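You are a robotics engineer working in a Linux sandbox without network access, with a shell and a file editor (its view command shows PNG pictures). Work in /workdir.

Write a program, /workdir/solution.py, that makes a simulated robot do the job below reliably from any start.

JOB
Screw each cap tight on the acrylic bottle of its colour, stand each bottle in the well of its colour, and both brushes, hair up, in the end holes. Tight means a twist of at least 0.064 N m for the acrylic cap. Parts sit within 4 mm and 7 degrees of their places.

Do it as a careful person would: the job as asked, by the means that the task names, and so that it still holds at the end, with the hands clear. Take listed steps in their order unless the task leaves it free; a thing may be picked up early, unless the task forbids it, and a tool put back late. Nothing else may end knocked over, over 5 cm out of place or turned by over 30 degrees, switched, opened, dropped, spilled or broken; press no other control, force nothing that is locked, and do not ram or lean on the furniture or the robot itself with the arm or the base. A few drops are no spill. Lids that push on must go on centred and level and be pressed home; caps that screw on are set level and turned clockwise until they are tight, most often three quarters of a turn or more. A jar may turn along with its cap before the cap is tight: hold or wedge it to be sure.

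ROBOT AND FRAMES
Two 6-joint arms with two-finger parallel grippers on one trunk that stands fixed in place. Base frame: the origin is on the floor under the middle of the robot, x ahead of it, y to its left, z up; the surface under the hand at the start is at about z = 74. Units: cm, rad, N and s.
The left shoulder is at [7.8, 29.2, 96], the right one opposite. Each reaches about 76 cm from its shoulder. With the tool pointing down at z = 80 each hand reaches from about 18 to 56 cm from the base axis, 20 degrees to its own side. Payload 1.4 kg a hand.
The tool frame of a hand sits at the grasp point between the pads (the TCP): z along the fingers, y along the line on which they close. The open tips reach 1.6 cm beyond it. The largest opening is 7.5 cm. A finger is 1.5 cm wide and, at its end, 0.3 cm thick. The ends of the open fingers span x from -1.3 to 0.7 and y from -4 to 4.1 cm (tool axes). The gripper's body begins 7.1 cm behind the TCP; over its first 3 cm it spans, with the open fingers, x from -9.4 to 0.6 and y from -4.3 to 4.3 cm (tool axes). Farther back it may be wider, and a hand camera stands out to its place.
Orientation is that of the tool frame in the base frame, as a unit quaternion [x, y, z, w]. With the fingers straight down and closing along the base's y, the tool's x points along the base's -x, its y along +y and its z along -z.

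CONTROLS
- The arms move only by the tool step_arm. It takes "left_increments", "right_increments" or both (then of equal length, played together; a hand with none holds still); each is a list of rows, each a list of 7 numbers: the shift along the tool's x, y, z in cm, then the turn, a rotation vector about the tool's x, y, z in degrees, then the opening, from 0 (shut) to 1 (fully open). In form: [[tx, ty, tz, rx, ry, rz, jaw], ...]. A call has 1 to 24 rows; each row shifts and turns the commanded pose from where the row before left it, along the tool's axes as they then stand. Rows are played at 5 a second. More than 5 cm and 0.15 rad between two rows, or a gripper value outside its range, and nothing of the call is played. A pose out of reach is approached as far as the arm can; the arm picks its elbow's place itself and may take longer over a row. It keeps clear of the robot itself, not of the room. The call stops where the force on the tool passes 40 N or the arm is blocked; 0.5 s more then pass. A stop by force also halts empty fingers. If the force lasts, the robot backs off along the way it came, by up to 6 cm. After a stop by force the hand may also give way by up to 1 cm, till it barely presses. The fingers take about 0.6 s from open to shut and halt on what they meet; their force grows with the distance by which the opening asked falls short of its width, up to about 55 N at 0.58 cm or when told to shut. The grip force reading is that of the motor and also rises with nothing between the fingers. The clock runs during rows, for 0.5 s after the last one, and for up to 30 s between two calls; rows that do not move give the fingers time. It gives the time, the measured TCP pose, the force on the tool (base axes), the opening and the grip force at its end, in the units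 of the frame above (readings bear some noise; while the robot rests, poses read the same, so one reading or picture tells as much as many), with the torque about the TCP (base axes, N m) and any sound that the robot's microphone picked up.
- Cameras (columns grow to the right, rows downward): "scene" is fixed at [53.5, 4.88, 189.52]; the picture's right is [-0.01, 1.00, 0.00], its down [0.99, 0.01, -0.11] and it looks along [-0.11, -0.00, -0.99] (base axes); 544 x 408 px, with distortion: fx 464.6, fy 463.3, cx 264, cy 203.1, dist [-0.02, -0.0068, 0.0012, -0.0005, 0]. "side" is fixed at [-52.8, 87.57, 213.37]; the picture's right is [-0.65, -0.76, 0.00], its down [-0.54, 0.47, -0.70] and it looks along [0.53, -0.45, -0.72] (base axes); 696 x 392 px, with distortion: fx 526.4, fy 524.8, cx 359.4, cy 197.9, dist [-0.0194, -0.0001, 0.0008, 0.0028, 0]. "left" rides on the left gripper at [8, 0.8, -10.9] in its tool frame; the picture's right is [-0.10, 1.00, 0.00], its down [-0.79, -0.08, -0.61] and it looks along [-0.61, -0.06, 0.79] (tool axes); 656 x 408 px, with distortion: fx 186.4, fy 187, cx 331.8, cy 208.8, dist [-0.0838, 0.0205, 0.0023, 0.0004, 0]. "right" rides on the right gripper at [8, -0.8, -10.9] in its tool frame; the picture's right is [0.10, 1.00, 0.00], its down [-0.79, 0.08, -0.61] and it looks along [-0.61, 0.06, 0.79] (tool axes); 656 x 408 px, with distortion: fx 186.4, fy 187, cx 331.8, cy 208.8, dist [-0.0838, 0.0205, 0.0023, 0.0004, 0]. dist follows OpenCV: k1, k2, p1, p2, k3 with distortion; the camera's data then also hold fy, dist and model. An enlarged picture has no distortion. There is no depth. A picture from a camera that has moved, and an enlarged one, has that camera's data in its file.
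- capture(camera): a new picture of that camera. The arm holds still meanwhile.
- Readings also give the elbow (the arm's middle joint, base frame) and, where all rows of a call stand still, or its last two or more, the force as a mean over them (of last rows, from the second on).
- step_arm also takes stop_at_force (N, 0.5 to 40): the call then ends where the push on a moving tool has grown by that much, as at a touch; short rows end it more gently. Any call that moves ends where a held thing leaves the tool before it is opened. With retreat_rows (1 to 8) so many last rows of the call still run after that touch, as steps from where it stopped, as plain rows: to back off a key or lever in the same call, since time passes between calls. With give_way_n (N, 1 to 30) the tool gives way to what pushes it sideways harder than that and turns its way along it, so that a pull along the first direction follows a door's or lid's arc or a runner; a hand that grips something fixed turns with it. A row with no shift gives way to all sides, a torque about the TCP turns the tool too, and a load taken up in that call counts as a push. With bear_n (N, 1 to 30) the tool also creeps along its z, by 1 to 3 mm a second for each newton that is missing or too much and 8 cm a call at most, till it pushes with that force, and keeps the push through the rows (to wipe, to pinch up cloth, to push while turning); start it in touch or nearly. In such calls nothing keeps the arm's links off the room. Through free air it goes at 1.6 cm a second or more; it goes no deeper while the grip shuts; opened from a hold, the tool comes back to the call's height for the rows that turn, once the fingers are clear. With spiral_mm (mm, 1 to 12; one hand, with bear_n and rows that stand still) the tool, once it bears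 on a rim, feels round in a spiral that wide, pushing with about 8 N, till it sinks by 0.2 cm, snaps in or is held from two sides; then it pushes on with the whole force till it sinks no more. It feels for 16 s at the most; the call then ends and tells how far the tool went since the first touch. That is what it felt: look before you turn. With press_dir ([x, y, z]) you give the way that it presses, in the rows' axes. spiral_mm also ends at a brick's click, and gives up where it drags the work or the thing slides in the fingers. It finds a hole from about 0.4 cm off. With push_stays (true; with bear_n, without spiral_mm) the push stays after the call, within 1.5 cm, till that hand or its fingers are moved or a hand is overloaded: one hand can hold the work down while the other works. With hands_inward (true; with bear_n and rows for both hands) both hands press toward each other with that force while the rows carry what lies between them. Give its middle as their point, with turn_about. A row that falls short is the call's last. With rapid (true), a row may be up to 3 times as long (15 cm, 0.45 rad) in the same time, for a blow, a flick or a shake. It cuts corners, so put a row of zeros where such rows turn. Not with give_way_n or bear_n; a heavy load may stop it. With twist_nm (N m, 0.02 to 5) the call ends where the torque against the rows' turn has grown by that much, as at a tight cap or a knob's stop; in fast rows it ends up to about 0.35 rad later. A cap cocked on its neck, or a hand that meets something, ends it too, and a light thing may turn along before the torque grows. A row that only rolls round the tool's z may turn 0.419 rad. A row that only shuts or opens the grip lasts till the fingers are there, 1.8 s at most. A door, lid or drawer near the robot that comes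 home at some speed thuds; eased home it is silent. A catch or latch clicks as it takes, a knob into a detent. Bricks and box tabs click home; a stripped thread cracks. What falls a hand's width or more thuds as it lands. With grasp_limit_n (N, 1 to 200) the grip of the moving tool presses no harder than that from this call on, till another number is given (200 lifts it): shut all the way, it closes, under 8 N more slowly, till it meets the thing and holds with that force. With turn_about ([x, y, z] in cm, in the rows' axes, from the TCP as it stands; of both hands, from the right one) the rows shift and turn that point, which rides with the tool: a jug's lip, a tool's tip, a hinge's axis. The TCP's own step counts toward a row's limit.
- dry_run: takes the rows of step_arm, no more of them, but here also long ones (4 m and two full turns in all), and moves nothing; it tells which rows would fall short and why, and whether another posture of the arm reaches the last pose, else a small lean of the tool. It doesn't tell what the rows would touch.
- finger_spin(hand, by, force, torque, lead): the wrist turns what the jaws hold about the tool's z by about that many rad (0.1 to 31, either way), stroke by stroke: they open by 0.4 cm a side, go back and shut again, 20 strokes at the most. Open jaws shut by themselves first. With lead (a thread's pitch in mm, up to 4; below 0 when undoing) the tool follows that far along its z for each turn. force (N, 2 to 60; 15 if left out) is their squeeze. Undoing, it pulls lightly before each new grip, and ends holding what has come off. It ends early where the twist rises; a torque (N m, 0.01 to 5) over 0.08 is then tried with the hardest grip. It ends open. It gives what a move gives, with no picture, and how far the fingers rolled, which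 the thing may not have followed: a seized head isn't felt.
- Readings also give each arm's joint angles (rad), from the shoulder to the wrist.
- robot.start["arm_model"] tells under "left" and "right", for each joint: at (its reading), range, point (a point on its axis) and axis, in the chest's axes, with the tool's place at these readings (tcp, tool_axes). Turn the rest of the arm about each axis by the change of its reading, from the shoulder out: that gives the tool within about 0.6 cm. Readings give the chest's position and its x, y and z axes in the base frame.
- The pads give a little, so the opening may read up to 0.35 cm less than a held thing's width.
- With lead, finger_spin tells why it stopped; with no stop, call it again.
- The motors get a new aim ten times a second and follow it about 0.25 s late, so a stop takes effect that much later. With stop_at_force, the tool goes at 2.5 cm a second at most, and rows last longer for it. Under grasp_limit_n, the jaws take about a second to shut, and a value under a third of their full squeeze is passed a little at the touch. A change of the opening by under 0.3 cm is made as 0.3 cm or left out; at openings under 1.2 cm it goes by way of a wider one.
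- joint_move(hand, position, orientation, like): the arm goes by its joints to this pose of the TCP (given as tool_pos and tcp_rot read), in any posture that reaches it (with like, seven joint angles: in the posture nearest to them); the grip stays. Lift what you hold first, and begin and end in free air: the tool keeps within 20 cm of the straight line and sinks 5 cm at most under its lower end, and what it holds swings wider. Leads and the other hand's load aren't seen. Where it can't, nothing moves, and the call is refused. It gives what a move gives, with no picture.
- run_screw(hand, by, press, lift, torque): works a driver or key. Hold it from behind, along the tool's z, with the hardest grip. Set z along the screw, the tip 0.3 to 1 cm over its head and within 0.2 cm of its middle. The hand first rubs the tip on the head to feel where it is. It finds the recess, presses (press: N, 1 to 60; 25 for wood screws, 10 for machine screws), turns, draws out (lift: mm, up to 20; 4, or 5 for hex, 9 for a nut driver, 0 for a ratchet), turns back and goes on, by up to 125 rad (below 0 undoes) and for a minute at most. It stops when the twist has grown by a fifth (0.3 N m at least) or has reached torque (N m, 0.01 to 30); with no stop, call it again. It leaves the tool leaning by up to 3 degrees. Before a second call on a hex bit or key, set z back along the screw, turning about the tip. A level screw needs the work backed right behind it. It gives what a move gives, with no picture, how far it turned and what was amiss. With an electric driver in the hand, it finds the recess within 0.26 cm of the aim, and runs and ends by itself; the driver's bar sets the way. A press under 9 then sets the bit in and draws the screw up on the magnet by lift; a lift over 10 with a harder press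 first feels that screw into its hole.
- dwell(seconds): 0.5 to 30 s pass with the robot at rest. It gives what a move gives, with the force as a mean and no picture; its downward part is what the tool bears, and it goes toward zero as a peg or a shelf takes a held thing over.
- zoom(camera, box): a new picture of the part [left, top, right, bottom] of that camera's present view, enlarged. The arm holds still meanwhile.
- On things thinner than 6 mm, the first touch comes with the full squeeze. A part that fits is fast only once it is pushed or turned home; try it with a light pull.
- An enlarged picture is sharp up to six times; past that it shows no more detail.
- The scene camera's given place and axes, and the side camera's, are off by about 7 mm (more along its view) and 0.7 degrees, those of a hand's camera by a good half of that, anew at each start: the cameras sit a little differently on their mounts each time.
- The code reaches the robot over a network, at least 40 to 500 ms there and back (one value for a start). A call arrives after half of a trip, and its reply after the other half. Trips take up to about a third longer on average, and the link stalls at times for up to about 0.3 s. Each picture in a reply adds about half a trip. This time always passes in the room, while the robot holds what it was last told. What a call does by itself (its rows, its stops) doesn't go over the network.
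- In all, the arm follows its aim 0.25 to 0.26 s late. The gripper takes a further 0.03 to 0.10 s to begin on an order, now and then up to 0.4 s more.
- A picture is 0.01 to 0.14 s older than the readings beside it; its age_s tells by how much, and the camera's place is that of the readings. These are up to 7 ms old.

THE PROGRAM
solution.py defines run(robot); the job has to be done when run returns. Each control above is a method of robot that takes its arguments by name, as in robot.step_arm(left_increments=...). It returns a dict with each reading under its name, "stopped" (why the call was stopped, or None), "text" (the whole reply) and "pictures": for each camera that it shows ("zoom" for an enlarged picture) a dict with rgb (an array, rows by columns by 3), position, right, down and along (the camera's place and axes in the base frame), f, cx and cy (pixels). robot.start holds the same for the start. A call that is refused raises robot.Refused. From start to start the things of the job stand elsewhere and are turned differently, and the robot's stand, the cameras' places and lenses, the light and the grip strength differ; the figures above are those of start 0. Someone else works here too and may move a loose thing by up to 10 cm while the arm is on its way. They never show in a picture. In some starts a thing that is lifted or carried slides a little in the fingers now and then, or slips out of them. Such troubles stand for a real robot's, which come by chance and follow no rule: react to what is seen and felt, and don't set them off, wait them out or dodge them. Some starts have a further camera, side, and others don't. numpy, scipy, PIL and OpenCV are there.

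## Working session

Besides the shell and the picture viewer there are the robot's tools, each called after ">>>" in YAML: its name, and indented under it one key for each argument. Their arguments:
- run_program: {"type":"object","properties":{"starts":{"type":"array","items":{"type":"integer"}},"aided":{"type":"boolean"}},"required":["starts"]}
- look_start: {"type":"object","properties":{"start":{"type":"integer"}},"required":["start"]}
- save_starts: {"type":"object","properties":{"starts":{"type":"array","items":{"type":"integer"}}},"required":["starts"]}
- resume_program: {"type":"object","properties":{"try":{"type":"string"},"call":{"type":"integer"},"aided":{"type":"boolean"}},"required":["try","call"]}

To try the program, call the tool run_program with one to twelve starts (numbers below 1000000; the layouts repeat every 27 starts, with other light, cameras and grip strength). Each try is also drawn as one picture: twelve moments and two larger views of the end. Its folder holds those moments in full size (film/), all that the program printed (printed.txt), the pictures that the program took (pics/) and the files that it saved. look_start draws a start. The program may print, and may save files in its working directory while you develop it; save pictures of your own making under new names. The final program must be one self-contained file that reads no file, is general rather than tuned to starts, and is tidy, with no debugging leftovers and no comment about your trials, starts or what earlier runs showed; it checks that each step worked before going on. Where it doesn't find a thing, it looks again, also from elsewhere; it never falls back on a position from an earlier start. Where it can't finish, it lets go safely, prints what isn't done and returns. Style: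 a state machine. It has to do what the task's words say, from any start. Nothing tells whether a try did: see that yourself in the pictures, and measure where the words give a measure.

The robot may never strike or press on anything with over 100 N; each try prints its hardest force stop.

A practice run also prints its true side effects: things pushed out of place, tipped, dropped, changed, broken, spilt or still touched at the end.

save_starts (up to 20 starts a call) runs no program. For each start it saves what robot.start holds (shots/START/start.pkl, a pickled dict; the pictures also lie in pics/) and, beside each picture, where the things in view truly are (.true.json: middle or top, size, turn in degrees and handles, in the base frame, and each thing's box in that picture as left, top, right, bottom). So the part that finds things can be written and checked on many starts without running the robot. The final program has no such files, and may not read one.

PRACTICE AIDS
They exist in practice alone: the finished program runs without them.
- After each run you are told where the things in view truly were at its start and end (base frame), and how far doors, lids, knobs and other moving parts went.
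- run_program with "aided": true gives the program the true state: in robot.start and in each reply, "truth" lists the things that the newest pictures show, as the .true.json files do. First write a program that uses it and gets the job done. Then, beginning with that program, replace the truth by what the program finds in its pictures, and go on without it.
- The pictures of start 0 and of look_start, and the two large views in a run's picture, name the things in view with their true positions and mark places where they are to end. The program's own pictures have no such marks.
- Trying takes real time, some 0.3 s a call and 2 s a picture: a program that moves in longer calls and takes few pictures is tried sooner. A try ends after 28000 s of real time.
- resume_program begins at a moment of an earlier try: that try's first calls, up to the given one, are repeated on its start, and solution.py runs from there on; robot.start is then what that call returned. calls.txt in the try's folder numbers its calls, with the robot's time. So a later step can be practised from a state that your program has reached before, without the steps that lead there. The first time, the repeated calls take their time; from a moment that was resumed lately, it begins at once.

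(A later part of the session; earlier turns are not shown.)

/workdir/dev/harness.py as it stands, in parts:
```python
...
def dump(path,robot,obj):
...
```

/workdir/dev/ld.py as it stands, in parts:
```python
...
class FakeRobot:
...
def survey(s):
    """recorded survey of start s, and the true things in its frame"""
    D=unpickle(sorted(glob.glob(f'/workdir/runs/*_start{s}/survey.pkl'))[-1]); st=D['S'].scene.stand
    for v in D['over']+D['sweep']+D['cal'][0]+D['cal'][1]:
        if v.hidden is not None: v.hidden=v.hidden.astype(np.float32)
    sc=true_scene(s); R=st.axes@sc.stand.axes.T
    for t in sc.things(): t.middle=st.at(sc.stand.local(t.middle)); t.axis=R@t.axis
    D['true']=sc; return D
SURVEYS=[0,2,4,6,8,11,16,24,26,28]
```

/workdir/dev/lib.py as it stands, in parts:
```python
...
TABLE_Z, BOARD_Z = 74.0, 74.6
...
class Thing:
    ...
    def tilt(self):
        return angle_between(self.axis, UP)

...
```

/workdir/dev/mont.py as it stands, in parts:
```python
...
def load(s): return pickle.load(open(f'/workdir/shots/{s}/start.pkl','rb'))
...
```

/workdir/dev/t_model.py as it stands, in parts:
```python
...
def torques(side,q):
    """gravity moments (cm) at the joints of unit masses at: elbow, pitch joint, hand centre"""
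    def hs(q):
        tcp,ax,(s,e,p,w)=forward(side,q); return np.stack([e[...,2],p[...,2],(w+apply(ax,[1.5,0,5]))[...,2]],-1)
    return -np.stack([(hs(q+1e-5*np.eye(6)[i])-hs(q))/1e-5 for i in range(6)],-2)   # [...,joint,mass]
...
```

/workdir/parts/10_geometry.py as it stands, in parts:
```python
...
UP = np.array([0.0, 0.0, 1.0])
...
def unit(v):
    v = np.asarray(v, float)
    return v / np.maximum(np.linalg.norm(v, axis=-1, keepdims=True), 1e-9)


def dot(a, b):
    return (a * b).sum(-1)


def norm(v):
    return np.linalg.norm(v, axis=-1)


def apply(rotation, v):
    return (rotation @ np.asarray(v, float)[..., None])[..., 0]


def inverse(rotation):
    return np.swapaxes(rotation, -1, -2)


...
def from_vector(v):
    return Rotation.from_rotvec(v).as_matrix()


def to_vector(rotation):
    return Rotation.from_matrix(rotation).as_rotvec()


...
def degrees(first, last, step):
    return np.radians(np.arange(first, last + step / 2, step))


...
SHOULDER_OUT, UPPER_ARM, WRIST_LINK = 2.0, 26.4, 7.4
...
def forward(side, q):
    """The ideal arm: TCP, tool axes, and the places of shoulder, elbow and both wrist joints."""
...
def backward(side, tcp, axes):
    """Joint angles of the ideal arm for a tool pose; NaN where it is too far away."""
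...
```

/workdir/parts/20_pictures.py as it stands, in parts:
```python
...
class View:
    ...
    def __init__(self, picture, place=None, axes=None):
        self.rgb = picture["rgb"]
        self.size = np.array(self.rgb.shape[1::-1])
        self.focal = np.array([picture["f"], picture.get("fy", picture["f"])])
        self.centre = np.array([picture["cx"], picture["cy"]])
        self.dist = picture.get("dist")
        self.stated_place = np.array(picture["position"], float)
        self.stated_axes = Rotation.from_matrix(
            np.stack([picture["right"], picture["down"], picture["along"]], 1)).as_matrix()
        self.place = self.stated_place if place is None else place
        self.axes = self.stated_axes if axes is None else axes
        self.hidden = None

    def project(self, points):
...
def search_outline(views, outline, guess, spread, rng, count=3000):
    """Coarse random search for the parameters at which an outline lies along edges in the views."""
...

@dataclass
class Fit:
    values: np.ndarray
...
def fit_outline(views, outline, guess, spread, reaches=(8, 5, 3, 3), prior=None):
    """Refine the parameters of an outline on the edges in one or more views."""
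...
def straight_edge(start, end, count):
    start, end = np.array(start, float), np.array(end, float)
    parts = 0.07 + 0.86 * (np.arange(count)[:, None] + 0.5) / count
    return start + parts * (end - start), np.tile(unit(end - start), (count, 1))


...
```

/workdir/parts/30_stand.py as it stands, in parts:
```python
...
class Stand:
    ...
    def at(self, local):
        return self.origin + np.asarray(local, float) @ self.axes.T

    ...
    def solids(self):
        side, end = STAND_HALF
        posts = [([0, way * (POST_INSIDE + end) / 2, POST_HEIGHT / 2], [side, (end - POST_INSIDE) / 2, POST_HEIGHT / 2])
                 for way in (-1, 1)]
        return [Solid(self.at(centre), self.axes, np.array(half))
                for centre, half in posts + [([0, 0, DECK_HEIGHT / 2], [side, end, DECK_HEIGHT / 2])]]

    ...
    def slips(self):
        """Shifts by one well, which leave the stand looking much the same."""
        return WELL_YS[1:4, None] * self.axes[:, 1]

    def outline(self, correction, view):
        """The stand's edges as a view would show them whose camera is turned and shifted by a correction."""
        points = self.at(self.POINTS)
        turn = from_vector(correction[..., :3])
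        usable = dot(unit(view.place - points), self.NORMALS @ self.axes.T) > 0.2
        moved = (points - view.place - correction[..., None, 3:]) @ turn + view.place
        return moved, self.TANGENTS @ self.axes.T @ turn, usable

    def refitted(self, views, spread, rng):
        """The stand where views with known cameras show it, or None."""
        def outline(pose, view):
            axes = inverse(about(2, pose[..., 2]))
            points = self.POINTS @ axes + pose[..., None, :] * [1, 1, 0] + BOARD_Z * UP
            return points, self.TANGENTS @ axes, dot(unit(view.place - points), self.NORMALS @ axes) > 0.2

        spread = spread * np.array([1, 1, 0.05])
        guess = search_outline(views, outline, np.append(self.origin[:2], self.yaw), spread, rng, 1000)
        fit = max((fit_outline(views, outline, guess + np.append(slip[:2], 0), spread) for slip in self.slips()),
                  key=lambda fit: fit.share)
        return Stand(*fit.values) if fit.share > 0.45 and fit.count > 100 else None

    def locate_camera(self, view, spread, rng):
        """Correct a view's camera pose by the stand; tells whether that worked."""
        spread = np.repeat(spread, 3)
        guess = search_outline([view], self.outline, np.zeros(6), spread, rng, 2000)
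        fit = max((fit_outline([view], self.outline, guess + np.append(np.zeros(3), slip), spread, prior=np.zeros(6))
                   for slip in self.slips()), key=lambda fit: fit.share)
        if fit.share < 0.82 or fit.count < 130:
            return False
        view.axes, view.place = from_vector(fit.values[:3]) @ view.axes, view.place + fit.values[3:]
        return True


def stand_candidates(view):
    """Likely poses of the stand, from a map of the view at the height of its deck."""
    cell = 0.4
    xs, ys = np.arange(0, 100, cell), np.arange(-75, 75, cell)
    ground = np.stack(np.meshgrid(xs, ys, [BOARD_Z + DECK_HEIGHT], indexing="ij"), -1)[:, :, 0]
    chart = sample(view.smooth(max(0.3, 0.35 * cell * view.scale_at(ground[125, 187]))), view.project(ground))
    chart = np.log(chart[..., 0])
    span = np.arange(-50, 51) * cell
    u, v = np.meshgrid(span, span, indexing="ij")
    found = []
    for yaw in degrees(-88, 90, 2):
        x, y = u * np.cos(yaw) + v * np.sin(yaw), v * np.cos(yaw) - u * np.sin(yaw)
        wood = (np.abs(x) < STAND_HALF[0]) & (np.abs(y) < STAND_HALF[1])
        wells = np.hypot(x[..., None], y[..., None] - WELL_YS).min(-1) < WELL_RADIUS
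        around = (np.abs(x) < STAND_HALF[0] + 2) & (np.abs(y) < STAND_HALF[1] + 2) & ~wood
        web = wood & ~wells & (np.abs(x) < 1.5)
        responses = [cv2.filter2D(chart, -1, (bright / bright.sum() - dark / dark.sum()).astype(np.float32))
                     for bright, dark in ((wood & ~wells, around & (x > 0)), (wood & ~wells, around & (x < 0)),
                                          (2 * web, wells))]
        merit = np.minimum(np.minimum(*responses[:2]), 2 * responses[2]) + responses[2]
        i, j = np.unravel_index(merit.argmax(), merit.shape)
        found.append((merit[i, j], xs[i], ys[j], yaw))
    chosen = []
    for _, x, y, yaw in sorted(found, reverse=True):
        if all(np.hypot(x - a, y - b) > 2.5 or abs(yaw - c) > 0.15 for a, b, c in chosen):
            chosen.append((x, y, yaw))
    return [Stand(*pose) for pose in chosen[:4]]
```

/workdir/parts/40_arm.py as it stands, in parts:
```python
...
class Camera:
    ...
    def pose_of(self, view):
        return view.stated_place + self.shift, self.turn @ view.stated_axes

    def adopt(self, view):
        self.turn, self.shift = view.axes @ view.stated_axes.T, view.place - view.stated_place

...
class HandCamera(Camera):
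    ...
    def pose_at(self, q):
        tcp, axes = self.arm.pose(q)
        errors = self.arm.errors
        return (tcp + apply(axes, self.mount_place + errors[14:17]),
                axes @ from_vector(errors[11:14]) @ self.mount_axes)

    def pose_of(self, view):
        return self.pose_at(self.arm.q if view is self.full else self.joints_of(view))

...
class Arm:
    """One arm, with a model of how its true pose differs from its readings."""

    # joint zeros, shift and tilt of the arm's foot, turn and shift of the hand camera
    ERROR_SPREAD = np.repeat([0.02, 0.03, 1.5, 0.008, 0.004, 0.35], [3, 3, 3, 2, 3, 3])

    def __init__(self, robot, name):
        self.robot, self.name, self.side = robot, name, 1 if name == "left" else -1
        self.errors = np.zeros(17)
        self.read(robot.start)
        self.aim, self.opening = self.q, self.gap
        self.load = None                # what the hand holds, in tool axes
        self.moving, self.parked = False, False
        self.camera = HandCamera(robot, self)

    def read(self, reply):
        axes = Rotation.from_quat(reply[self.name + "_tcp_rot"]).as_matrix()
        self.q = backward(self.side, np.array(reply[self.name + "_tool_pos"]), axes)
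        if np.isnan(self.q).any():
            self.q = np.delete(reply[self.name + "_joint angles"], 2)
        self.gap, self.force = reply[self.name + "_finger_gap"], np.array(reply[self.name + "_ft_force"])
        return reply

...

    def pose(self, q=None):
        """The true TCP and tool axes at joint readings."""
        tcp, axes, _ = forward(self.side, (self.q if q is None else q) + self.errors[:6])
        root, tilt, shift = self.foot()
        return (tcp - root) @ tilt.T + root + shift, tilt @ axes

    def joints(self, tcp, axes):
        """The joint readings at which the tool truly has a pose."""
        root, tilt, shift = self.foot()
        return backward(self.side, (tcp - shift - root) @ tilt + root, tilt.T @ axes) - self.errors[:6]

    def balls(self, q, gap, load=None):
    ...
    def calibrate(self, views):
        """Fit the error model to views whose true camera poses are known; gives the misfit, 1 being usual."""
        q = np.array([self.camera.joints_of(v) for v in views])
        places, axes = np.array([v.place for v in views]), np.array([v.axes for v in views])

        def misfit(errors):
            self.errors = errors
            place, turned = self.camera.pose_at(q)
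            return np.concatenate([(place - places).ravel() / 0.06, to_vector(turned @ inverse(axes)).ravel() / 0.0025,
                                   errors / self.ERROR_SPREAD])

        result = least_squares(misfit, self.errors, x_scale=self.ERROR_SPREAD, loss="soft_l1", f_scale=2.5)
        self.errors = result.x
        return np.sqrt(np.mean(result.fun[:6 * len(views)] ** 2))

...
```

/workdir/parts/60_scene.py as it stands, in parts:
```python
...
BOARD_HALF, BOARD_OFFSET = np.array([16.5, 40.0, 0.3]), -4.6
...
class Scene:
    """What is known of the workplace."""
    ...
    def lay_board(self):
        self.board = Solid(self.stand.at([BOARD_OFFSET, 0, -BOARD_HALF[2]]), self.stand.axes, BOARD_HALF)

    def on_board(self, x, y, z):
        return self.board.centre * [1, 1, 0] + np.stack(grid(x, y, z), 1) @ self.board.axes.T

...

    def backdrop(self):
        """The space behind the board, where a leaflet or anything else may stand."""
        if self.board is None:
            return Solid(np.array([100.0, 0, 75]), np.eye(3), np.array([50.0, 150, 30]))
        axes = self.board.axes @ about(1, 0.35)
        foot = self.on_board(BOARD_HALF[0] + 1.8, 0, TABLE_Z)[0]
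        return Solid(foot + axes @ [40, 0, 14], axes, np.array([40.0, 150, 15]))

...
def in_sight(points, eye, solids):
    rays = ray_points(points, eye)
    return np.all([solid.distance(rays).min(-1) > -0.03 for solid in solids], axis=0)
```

```bash
cd /workdir; python3 - <<'E'
s=open('parts/30_stand.py').read()
a=s.index("    def outline(self, correction"); b=s.index("    def refitted(")
s=s[:a]+s[b:]
a=s.index("    def locate_camera("); b=s.index("def stand_candidates(")
s=s[:a].rstrip('\n')+'\n\n\n'+s[b:]
open('parts/30_stand.py','w').write(s)

s=open('parts/60_scene.py').read()
s=s.replace('''    def backdrop(self):''','''    def landmarks(self, eye):
        """Points on the edges of the stand and the board that an eye can see, and their tangents."""
        stand, corners = self.stand, self.on_board(*np.outer(BOARD_HALF[:2], [-1, 1]), BOARD_Z)[[0, 1, 3, 2, 0]]
        points = stand.at(stand.POINTS)
        facing = dot(unit(eye - points), stand.NORMALS @ stand.axes.T) > 0.2
        edges = [(points[facing], stand.TANGENTS[facing] @ stand.axes.T)]
        for start, end in zip(corners, corners[1:]):
            drop = (BOARD_Z - TABLE_Z) * UP * (np.cross(end - start, eye - start)[2] > 0)
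            edges.append(straight_edge(start - drop, end - drop, int(norm(end - start))))
        points, tangents = (np.vstack(part) for part in zip(*edges))
        seen = in_sight(points, eye, self.solids())
        return points[seen], tangents[seen]

    def backdrop(self):''')
open('parts/60_scene.py','w').write(s)

s=open('parts/80_finding.py').read()
s=s.replace('''@dataclass
class Sighting:''','''def locate_camera(scene, view, spread, rng):
    """Correct a view's camera pose by the stand and the board; gives the number of edge points that agree."""
    points, tangents = scene.landmarks(view.place)
    near = ((points - view.place) @ view.axes[:, 2] > 3) & np.all(np.abs(view.project(points) / view.size - 0.5) < 0.7, 1)
    points, tangents, spread = points[near], tangents[near], np.repeat(spread, 3)

    def outline(correction, view):
        turn = from_vector(correction[..., :3])
        return (points - view.place - correction[..., None, 3:]) @ turn + view.place, tangents @ turn, near[near]

    if len(points) < 20:
        return 0
    guess = search_outline([view], outline, np.zeros(6), spread, rng, 1500)
    fit = max((fit_outline([view], outline, guess + np.append(np.zeros(3), slip), 1.5 * spread, prior=np.zeros(6))
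               for slip in (scene.stand.slips() if spread[3] > 0.6 else np.zeros((1, 3)))), key=lambda fit: fit.share)
    if fit.share < 0.78 or fit.count < 20:
        return 0
    view.axes, view.place = from_vector(fit.values[:3]) @ view.axes, view.place + fit.values[3:]
    view.covariance = fit.covariance
    return fit.count


@dataclass
class Sighting:''',1)
open('parts/80_finding.py','w').write(s)

s=open('parts/20_pictures.py').read()
s=s.replace("        self.hidden = None\n","        self.hidden = None              # a mask of what the hand's own fingers cover\n        self.covariance = None          # of the camera's turn and shift, once landmarks have fixed them\n")
open('parts/20_pictures.py','w').write(s)

s=open('parts/40_arm.py').read()
s=s.replace('''    # joint zeros, shift and tilt of the arm's foot, turn and shift of the hand camera
    ERROR_SPREAD = np.repeat([0.02, 0.03, 1.5, 0.008, 0.004, 0.35], [3, 3, 3, 2, 3, 3])
''','''    # joint zeros, shift and tilt of the arm's foot, turn and shift of the hand camera, play of the wrist's joints
    USUAL_ERRORS = np.append(np.zeros(17), [0.004, 0.003, 0.0015])
    ERROR_SPREAD = np.repeat([0.02, 0.04, 1.5, 0.012, 0.004, 0.35, 0.0015], [3, 3, 3, 2, 3, 3, 3])
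    VIEW_NOISE = np.diag(np.repeat([0.0018, 0.045], 3) ** 2)
''').replace("self.errors = np.zeros(17)","self.errors = self.USUAL_ERRORS")
s=s.replace('''    def pose(self, q=None):
        """The true TCP and tool axes at joint readings."""
        tcp, axes, _ = forward(self.side, (self.q if q is None else q) + self.errors[:6])
''','''    def offsets(self, q):
        """True joint angles less their readings. The hand's weight takes up the play of the wrist."""
        pitch, swing, roll = q[..., 1] + q[..., 2] + q[..., 3] - np.pi, q[..., 4] - np.pi / 2, q[..., 5]
        below = WRIST_LINK + 5 * np.cos(swing) - 1.5 * np.sin(swing) * np.sin(roll)
        levers = np.stack([-below * np.sin(pitch) - 1.5 * np.cos(roll) * np.cos(pitch),
                           -np.cos(pitch) * (5 * np.sin(swing) + 1.5 * np.sin(roll) * np.cos(swing)),
                           3 * np.sin(pitch) * np.sin(roll) - 3 * np.cos(pitch) * np.sin(swing) * np.cos(roll)], -1)
        return self.errors[:6] + np.concatenate([0 * levers, self.errors[17:] * np.tanh(levers)], -1)

    def pose(self, q=None):
        """The true TCP and tool axes at joint readings."""
        q = self.q if q is None else q
        tcp, axes, _ = forward(self.side, q + self.offsets(q))
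''')
s=s.replace('''        return backward(self.side, (tcp - shift - root) @ tilt + root, tilt.T @ axes) - self.errors[:6]
''','''        q = backward(self.side, (tcp - shift - root) @ tilt + root, tilt.T @ axes)
        return q - self.offsets(q - self.errors[:6])
''')
a=s.index("        def misfit(errors):"); b=s.index("        result = least_squares(")
s=s[:a]+'''        weights = np.linalg.inv(np.linalg.cholesky([v.covariance + self.VIEW_NOISE for v in views]))

        def misfit(errors):
            self.errors = errors
            place, turned = self.camera.pose_at(q)
            misses = np.column_stack([to_vector(turned @ inverse(axes)), place - places])
            return np.append(apply(weights, misses), (errors - self.USUAL_ERRORS) / self.ERROR_SPREAD)

'''+s[b:]
s=s.replace("np.array([v.axes for v in views])\n\n        weights","np.array([v.axes for v in views])\n        weights")
open('parts/40_arm.py','w').write(s)
E
dev/build.sh; cat > dev/t_cal.py <<'E'
import sys,time; sys.path.insert(0,'/workdir/dev')
from ld import *
import t_model
a=Arm(FakeRobot(load(0)),'left'); a.errors=np.append(np.zeros(17),[1,1,1]); b=Arm(FakeRobot(load(0)),'right'); b.errors=a.errors
q=np.random.default_rng(0).uniform([0,0,1,-1,.7,-2],[1,1,2,1.4,2.4,2],(4,6))
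for x in (a,b): print(x.offsets(q)[:,3:].ravel()); print(np.tanh(t_model.torques(x.side,q)[:,3:,2]*[1,1,2]).ravel())
P=pickle.load(open('dev/poses.pkl','rb')); EX=[]
for s in SURVEYS:
    D=survey(s); S=D['S']; T=D['true']; sc=Scene(S.arms); sc.stand=S.scene.stand; sc.lay_board(); rng=np.random.default_rng(0); t0=time.time()
    for arm in S.arms: arm.errors=np.append(arm.errors,np.zeros(3))
    own={id(v):min(S.arms,key=lambda a:np.nan_to_num(norm(a.camera.pose_of(v)[0]-v.place),nan=99)) for v in D['sweep']}
    o=[locate_camera(sc,D['over'][0],(.005,.5),rng)]
    S.overhead.adopt(D['over'][0])
    for v in D['over'][1:]: v.place,v.axes=S.overhead.pose_of(v); o.append(locate_camera(sc,v,(.002,.15),rng))
    for arm,cal in zip(S.arms[::-1],D['cal']):
        n=[locate_camera(sc,v,(.015,.4),rng) for v in cal]; good=[v for v,k in zip(cal,n) if k]; m0=arm.calibrate(good); n2=[]
        for v in D['sweep']:
            if own[id(v)] is arm:
                v.place,v.axes=arm.camera.pose_of(v); k=locate_camera(sc,v,(.012,.35),rng); n2.append(k)
                if k: good.append(v)
        m=arm.calibrate(good); R=[r for r in P[s,arm.side] if r['kind']=='sw']; pl,ax=arm.camera.pose_at(np.array([r['q'] for r in R]))
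        e=norm(pl+ax@[0,-.45,.89]*28-np.array([r['place']+r['axes']@[0,-.45,.89]*28 for r in R])); EX+=list(e)
        print(s,arm.name[0],n,n2,'misfit %.2f %.2f'%(m0,m),e,np.degrees(arm.errors[[9,10,17,18,19]]),arm.errors[14:17])
    print('   over',o,'t%.0f'%(time.time()-t0))
    D.pop('true')
    for v in D['over']+D['sweep']+D['cal'][0]+D['cal'][1]:
        for k in ('edge_field','tint'): v.__dict__.pop(k,None)
        if v.hidden is not None: v.hidden=v.hidden.astype(np.uint8)
    S.scene=None; D['stand']=sc.stand
    for arm in S.arms: arm.robot=arm.camera.robot=None
    S.overhead.robot=None
    pickle.dump(D,open('dev/survey%d.pkl'%s,'wb'))
print(np.sqrt(np.mean(np.array(EX)**2)),np.percentile(EX,90))
E
python3 dev/t_cal.py
```

```text
[ 1.    1.   -0.81 -1.   -0.83 -0.42  1.    0.81  0.17  1.    0.92 -0.57]
[ 1.    0.79 -0.72 -1.   -1.   -0.92  1.    0.75 -0.79  1.    0.37 -0.92]
[ 1.    1.   -0.81 -1.   -0.83 -0.42  1.    0.81  0.17  1.    0.92 -0.57]
[ 1.    0.79 -0.72 -1.   -1.   -0.92  1.    0.75 -0.79  1.    0.37 -0.92]
0 r [463, 361, 462, 369, 356, 470, 460, 377] [56, 38, 196, 175] misfit 0.97 0.93 [0.13 0.13 0.1 ] [-0.01 -1.13  0.2   0.14 -0.01] [ 0.12 -0.12  0.2 ]
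0 l [382, 362, 389, 390, 400, 442, 382, 469] [391, 340, 175, 255, 34, 36] misfit 0.86 0.92 [0.09 0.04 0.12 0.06 0.2  0.33] [ 0.11 -0.79  0.23  0.13  0.05] [-0.42 -0.12  0.61]
   over [380, 32, 136, 136, 33, 34, 245, 247, 34] t5
2 r [476, 477, 377, 372, 406, 321, 461, 344] [57, 44, 258, 157] misfit 0.90 0.92 [0.09 0.11 0.06 0.07] [-0.13 -0.72  0.23  0.21  0.1 ] [ 0.23 -0.45  0.31]
2 l [474, 462, 385, 365, 459, 376, 381, 364] [383, 260, 111, 110, 35, 30] misfit 0.89 0.88 [0.06 0.08 0.11 0.06 0.39] [ 0.15 -1.28  0.18  0.2   0.09] [-0.35 -0.04  0.15]
   over [452, 50, 290, 360, 49, 171, 428, 398, 95] t6
4 r [455, 318, 459, 396, 343, 321, 369, 326] [57, 43, 188, 151] misfit 1.05 0.98 [0.13 0.48 0.13 0.07] [-0.26 -1.04  0.22  0.15  0.05] [-0.42  0.1   0.43]
4 l [405, 416, 359, 358, 402, 324, 393, 477] [340, 375, 322, 257, 63, 55] misfit 0.76 1.03 [0.05 0.11 0.16 0.14 0.17 0.29] [ 0.03 -1.23  0.17  0.13  0.02] [0.17 0.03 0.23]
   over [452, 64, 308, 372, 53, 148, 457, 382, 88] t7
6 r [474, 447, 369, 379, 277, 317, 454, 332] [56, 44, 196, 158] misfit 1.58 1.94 [0.26 0.25 0.29 0.07] [-0.59 -1.12  0.23  0.08  0.11] [-0.18 -0.14  0.54]
6 l [414, 478, 393, 353, 337, 416, 437, 336] [338, 367, 298, 216, 61, 50] misfit 0.59 1.82 [0.07 0.11 0.07 0.23 0.07 0.4 ] [ 0.32 -0.24  0.24  0.08  0.  ] [-0.26 -0.39  0.19]
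   over [436, 44, 316, 241, 0, 107, 424, 406, 108] t7
8 r [452, 356, 372, 457, 389, 314, 468, 441] [52, 35, 212, 165] misfit 0.94 0.95 [0.23 0.42 0.11 0.1 ] [-0.27 -0.87  0.12  0.12  0.03] [-0.31  0.41  0.5 ]
8 l [479, 422, 386, 403, 399, 468, 393, 354] [397, 315, 333, 146, 50, 39] misfit 0.84 1.03 [0.15 0.16 0.12 0.14 0.2  0.11] [ 0.07 -0.93  0.19  0.17  0.1 ] [-0.16  0.   -0.23]
   over [429, 59, 340, 256, 51, 102, 415, 383, 94] t7
11 r [463, 437, 355, 414, 373, 450, 463, 412] [55, 43, 144, 156, 378, 277] misfit 0.92 1.00 [0.18 0.17 0.1  0.08 0.11 0.15] [-0.32 -0.14  0.19  0.15 -0.  ] [-0.15 -0.15  0.29]
11 l [473, 422, 379, 360, 462, 337, 466, 373] [301, 130, 42, 34] misfit 0.83 0.98 [0.05 0.16 0.33 0.33] [ 0.09 -0.51  0.27  0.17  0.04] [-0.14 -0.09 -0.2 ]
   over [383, 35, 193, 180, 32, 37, 280, 261, 37] t6
16 r [460, 476, 374, 374, 345, 402, 445, 423] [54, 45, 94, 183, 270, 270] misfit 1.11 1.40 [0.13 0.2  0.17 0.08 0.21 0.1 ] [-0.03 -0.8   0.21  0.21  0.03] [-0.38  0.02 -0.14]
16 l [443, 463, 362, 350, 436, 350, 332, 475] [384, 171, 47, 38] misfit 0.92 0.98 [0.09 0.11 0.29 0.42] [ 0.34 -0.53  0.15  0.16  0.09] [ 0.72  0.17 -0.94]
   over [431, 59, 346, 263, 51, 103, 413, 387, 101] t7
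24 r [466, 481, 374, 409, 355, 463, 353, 387] [47, 29, 189, 146, 376, 281] misfit 0.80 0.89 [0.25 0.12 0.1  0.05 0.04] [-0.07 -0.14  0.14  0.14 -0.  ] [-0.36  0.19  0.16]
24 l [402, 467, 382, 280, 450, 355, 381, 295] [277, 151, 40, 35] misfit 0.82 0.88 [0.07 0.13 0.18] [ 0.17 -0.77  0.24  0.19  0.04] [-0.33 -0.28  0.31]
   over [437, 32, 154, 165, 48, 32, 285, 280, 34] t6
26 r [411, 412, 385, 411, 462, 365, 368, 335] [0, 37, 246, 205, 238, 351, 255] misfit 0.97 1.05 [0.1  0.11 0.14 0.08 0.17] [-0.   -0.88  0.25  0.13  0.08] [ 0.49 -0.18 -0.69]
26 l [466, 407, 410, 423, 438, 336, 480, 380] [178, 49, 38] misfit 1.51 1.63 [0.2  0.25 0.32] [-0.41 -0.55  0.24  0.21  0.07] [ 0.02  0.21 -0.31]
   over [377, 0, 240, 206, 35, 33, 305, 281, 43] t6
28 r [480, 368, 430, 371, 353, 477, 460, 361] [53, 39, 197, 167] misfit 0.93 0.89 [0.08 0.12 0.12 0.05] [ 0.03 -0.94  0.22  0.18  0.05] [ 0.15  0.26 -0.06]
28 l [385, 349, 463, 403, 390, 458, 475, 379] [383, 270, 138, 133, 45, 36] misfit 0.67 0.95 [0.15 0.08 0.02 0.12 0.16 0.26] [ 0.03 -0.64  0.2   0.15  0.07] [ 0.06 -0.18 -0.03]
   over [438, 57, 278, 352, 58, 111, 419, 437, 99] t6
0.18149232458458672 0.2907303472437545
```

```bash
cd /workdir && ls -la . parts dev && wc -l parts/*
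```

```text
.:
total 112
drwxr-xr-x 10 agent agent  4096 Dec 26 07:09 .
drwxr-xr-x 22 root  root   4096 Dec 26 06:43 ..
drwxr-xr-x  2 agent agent  4096 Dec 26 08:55 __pycache__
drwxr-xr-x  2 agent agent  4096 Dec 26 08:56 dev
drwxr-xr-x  2 agent agent  4096 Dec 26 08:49 parts
drwxr-xr-x  2 agent agent  4096 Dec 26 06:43 pics
drwxr-xr-x 29 agent agent  4096 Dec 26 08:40 runs
drwxr-xr-x 42 agent agent  4096 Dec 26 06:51 shots
-rw-r--r--  1 agent agent 69621 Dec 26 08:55 solution.py
drwxr-xr-x  3 agent agent  4096 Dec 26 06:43 start0
drwxr-xr-x  2 agent agent  4096 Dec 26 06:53 view

dev:
total 492128
drwxr-xr-x  2 agent agent      4096 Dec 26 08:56 .
drwxr-xr-x 10 agent agent      4096 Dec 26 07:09 ..
-rw-r--r--  1 agent agent      1704 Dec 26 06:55 base.py
-rwxr-xr-x  1 agent agent       389 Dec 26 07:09 build.sh
-rw-r--r--  1 agent agent 109134961 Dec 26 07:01 cal0.pkl
-rw-r--r--  1 agent agent   1609341 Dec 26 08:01 ck_s0cal.pkl
-rw-r--r--  1 agent agent   1609341 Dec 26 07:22 ck_s6above.pkl
-rw-r--r--  1 agent agent   1609341 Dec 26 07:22 ck_s6cal.pkl
-rw-r--r--  1 agent agent  25153998 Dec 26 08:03 close0.pkl
-rw-r--r--  1 agent agent      2842 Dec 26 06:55 exp1.py
-rw-r--r--  1 agent agent      1315 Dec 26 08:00 exp10.py
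-rw-r--r--  1 agent agent      1025 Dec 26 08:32 exp11.py
-rw-r--r--  1 agent agent      1567 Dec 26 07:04 exp2.py
-rw-r--r--  1 agent agent       843 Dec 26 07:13 exp3.py
-rw-r--r--  1 agent agent      1103 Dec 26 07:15 exp4.py
-rw-r--r--  1 agent agent      1543 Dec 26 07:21 exp5.py
-rw-r--r--  1 agent agent      1553 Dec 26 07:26 exp6.py
-rw-r--r--  1 agent agent      2231 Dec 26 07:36 exp7.py
-rw-r--r--  1 agent agent      2350 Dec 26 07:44 exp8.py
-rw-r--r--  1 agent agent      2036 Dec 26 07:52 exp9.py
-rw-r--r--  1 agent agent      6012 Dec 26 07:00 fit0.py
-rw-r--r--  1 agent agent      2225 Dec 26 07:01 fit1.py
-rw-r--r--  1 agent agent      1959 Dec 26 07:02 fit2.py
-rw-r--r--  1 agent agent      1591 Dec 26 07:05 grid.py
-rw-r--r--  1 agent agent      1620 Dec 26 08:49 harness.py
-rw-r--r--  1 agent agent      2121 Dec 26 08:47 ld.py
-rw-r--r--  1 agent agent     69621 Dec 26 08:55 lib.py
-rw-r--r--  1 agent agent       711 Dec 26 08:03 mk_close.py
-rw-r--r--  1 agent agent      2027 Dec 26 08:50 mk_poses.py
-rw-r--r--  1 agent agent       515 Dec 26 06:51 mont.py
-rw-r--r--  1 agent agent       318 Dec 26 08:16 plan_all.sh
-rw-r--r--  1 agent agent    154706 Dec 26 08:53 poses.pkl
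-rw-r--r--  1 agent agent  36440227 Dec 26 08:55 survey0.pkl
-rw-r--r--  1 agent agent  36440227 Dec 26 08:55 survey11.pkl
-rw-r--r--  1 agent agent  36440227 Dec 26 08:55 survey16.pkl
-rw-r--r--  1 agent agent  36440227 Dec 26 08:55 survey2.pkl
-rw-r--r--  1 agent agent  36440227 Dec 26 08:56 survey24.pkl
-rw-r--r--  1 agent agent  36439571 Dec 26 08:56 survey26.pkl
-rw-r--r--  1 agent agent  36440227 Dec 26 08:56 survey28.pkl
-rw-r--r--  1 agent agent  36440227 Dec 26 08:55 survey4.pkl
-rw-r--r--  1 agent agent  36439899 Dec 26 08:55 survey6.pkl
-rw-r--r--  1 agent agent  36440227 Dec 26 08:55 survey8.pkl
-rw-r--r--  1 agent agent       645 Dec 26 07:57 t_bar.py
-rw-r--r--  1 agent agent      2237 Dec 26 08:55 t_cal.py
-rw-r--r--  1 agent agent      1325 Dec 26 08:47 t_chroma.py
-rw-r--r--  1 agent agent       913 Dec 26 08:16 t_dbg.py
-rw-r--r--  1 agent agent      1231 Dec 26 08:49 t_find.py
-rw-r--r--  1 agent agent      1193 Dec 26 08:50 t_fitv.py
-rw-r--r--  1 agent agent       621 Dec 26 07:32 t_k.py
-rw-r--r--  1 agent agent       848 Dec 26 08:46 t_lock.py
-rw-r--r--  1 agent agent      3900 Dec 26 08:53 t_model.py
-rw-r--r--  1 agent agent      4088 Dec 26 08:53 t_model2.py
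-rw-r--r--  1 agent agent      2562 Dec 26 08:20 t_plan.py
-rw-r--r--  1 agent agent      1311 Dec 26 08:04 t_prof.py
-rw-r--r--  1 agent agent       505 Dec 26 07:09 t_stand.py
-rw-r--r--  1 agent agent       856 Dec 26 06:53 tile.py
-rw-r--r--  1 agent agent       816 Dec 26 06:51 truth.py

parts:
total 104
drwxr-xr-x  2 agent agent  4096 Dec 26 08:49 .
drwxr-xr-x 10 agent agent  4096 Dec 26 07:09 ..
-rw-r--r--  1 agent agent   321 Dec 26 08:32 00_head.py
-rw-r--r--  1 agent agent  5036 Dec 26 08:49 10_geometry.py
-rw-r--r--  1 agent agent  8460 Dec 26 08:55 20_pictures.py
-rw-r--r--  1 agent agent  5838 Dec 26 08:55 30_stand.py
-rw-r--r--  1 agent agent 12940 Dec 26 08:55 40_arm.py
-rw-r--r--  1 agent agent  7413 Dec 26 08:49 50_things.py
-rw-r--r--  1 agent agent  5848 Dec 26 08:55 60_scene.py
-rw-r--r--  1 agent agent 10354 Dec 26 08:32 70_planning.py
-rw-r--r--  1 agent agent  8779 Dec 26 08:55 80_finding.py
-rw-r--r--  1 agent agent  4618 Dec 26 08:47 85_eyes.py
   15 parts/00_head.py
  144 parts/10_geometry.py
  163 parts/20_pictures.py
  116 parts/30_stand.py
  241 parts/40_arm.py
  132 parts/50_things.py
  119 parts/60_scene.py
  192 parts/70_planning.py
  170 parts/80_finding.py
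   91 parts/85_eyes.py
 1383 total
```

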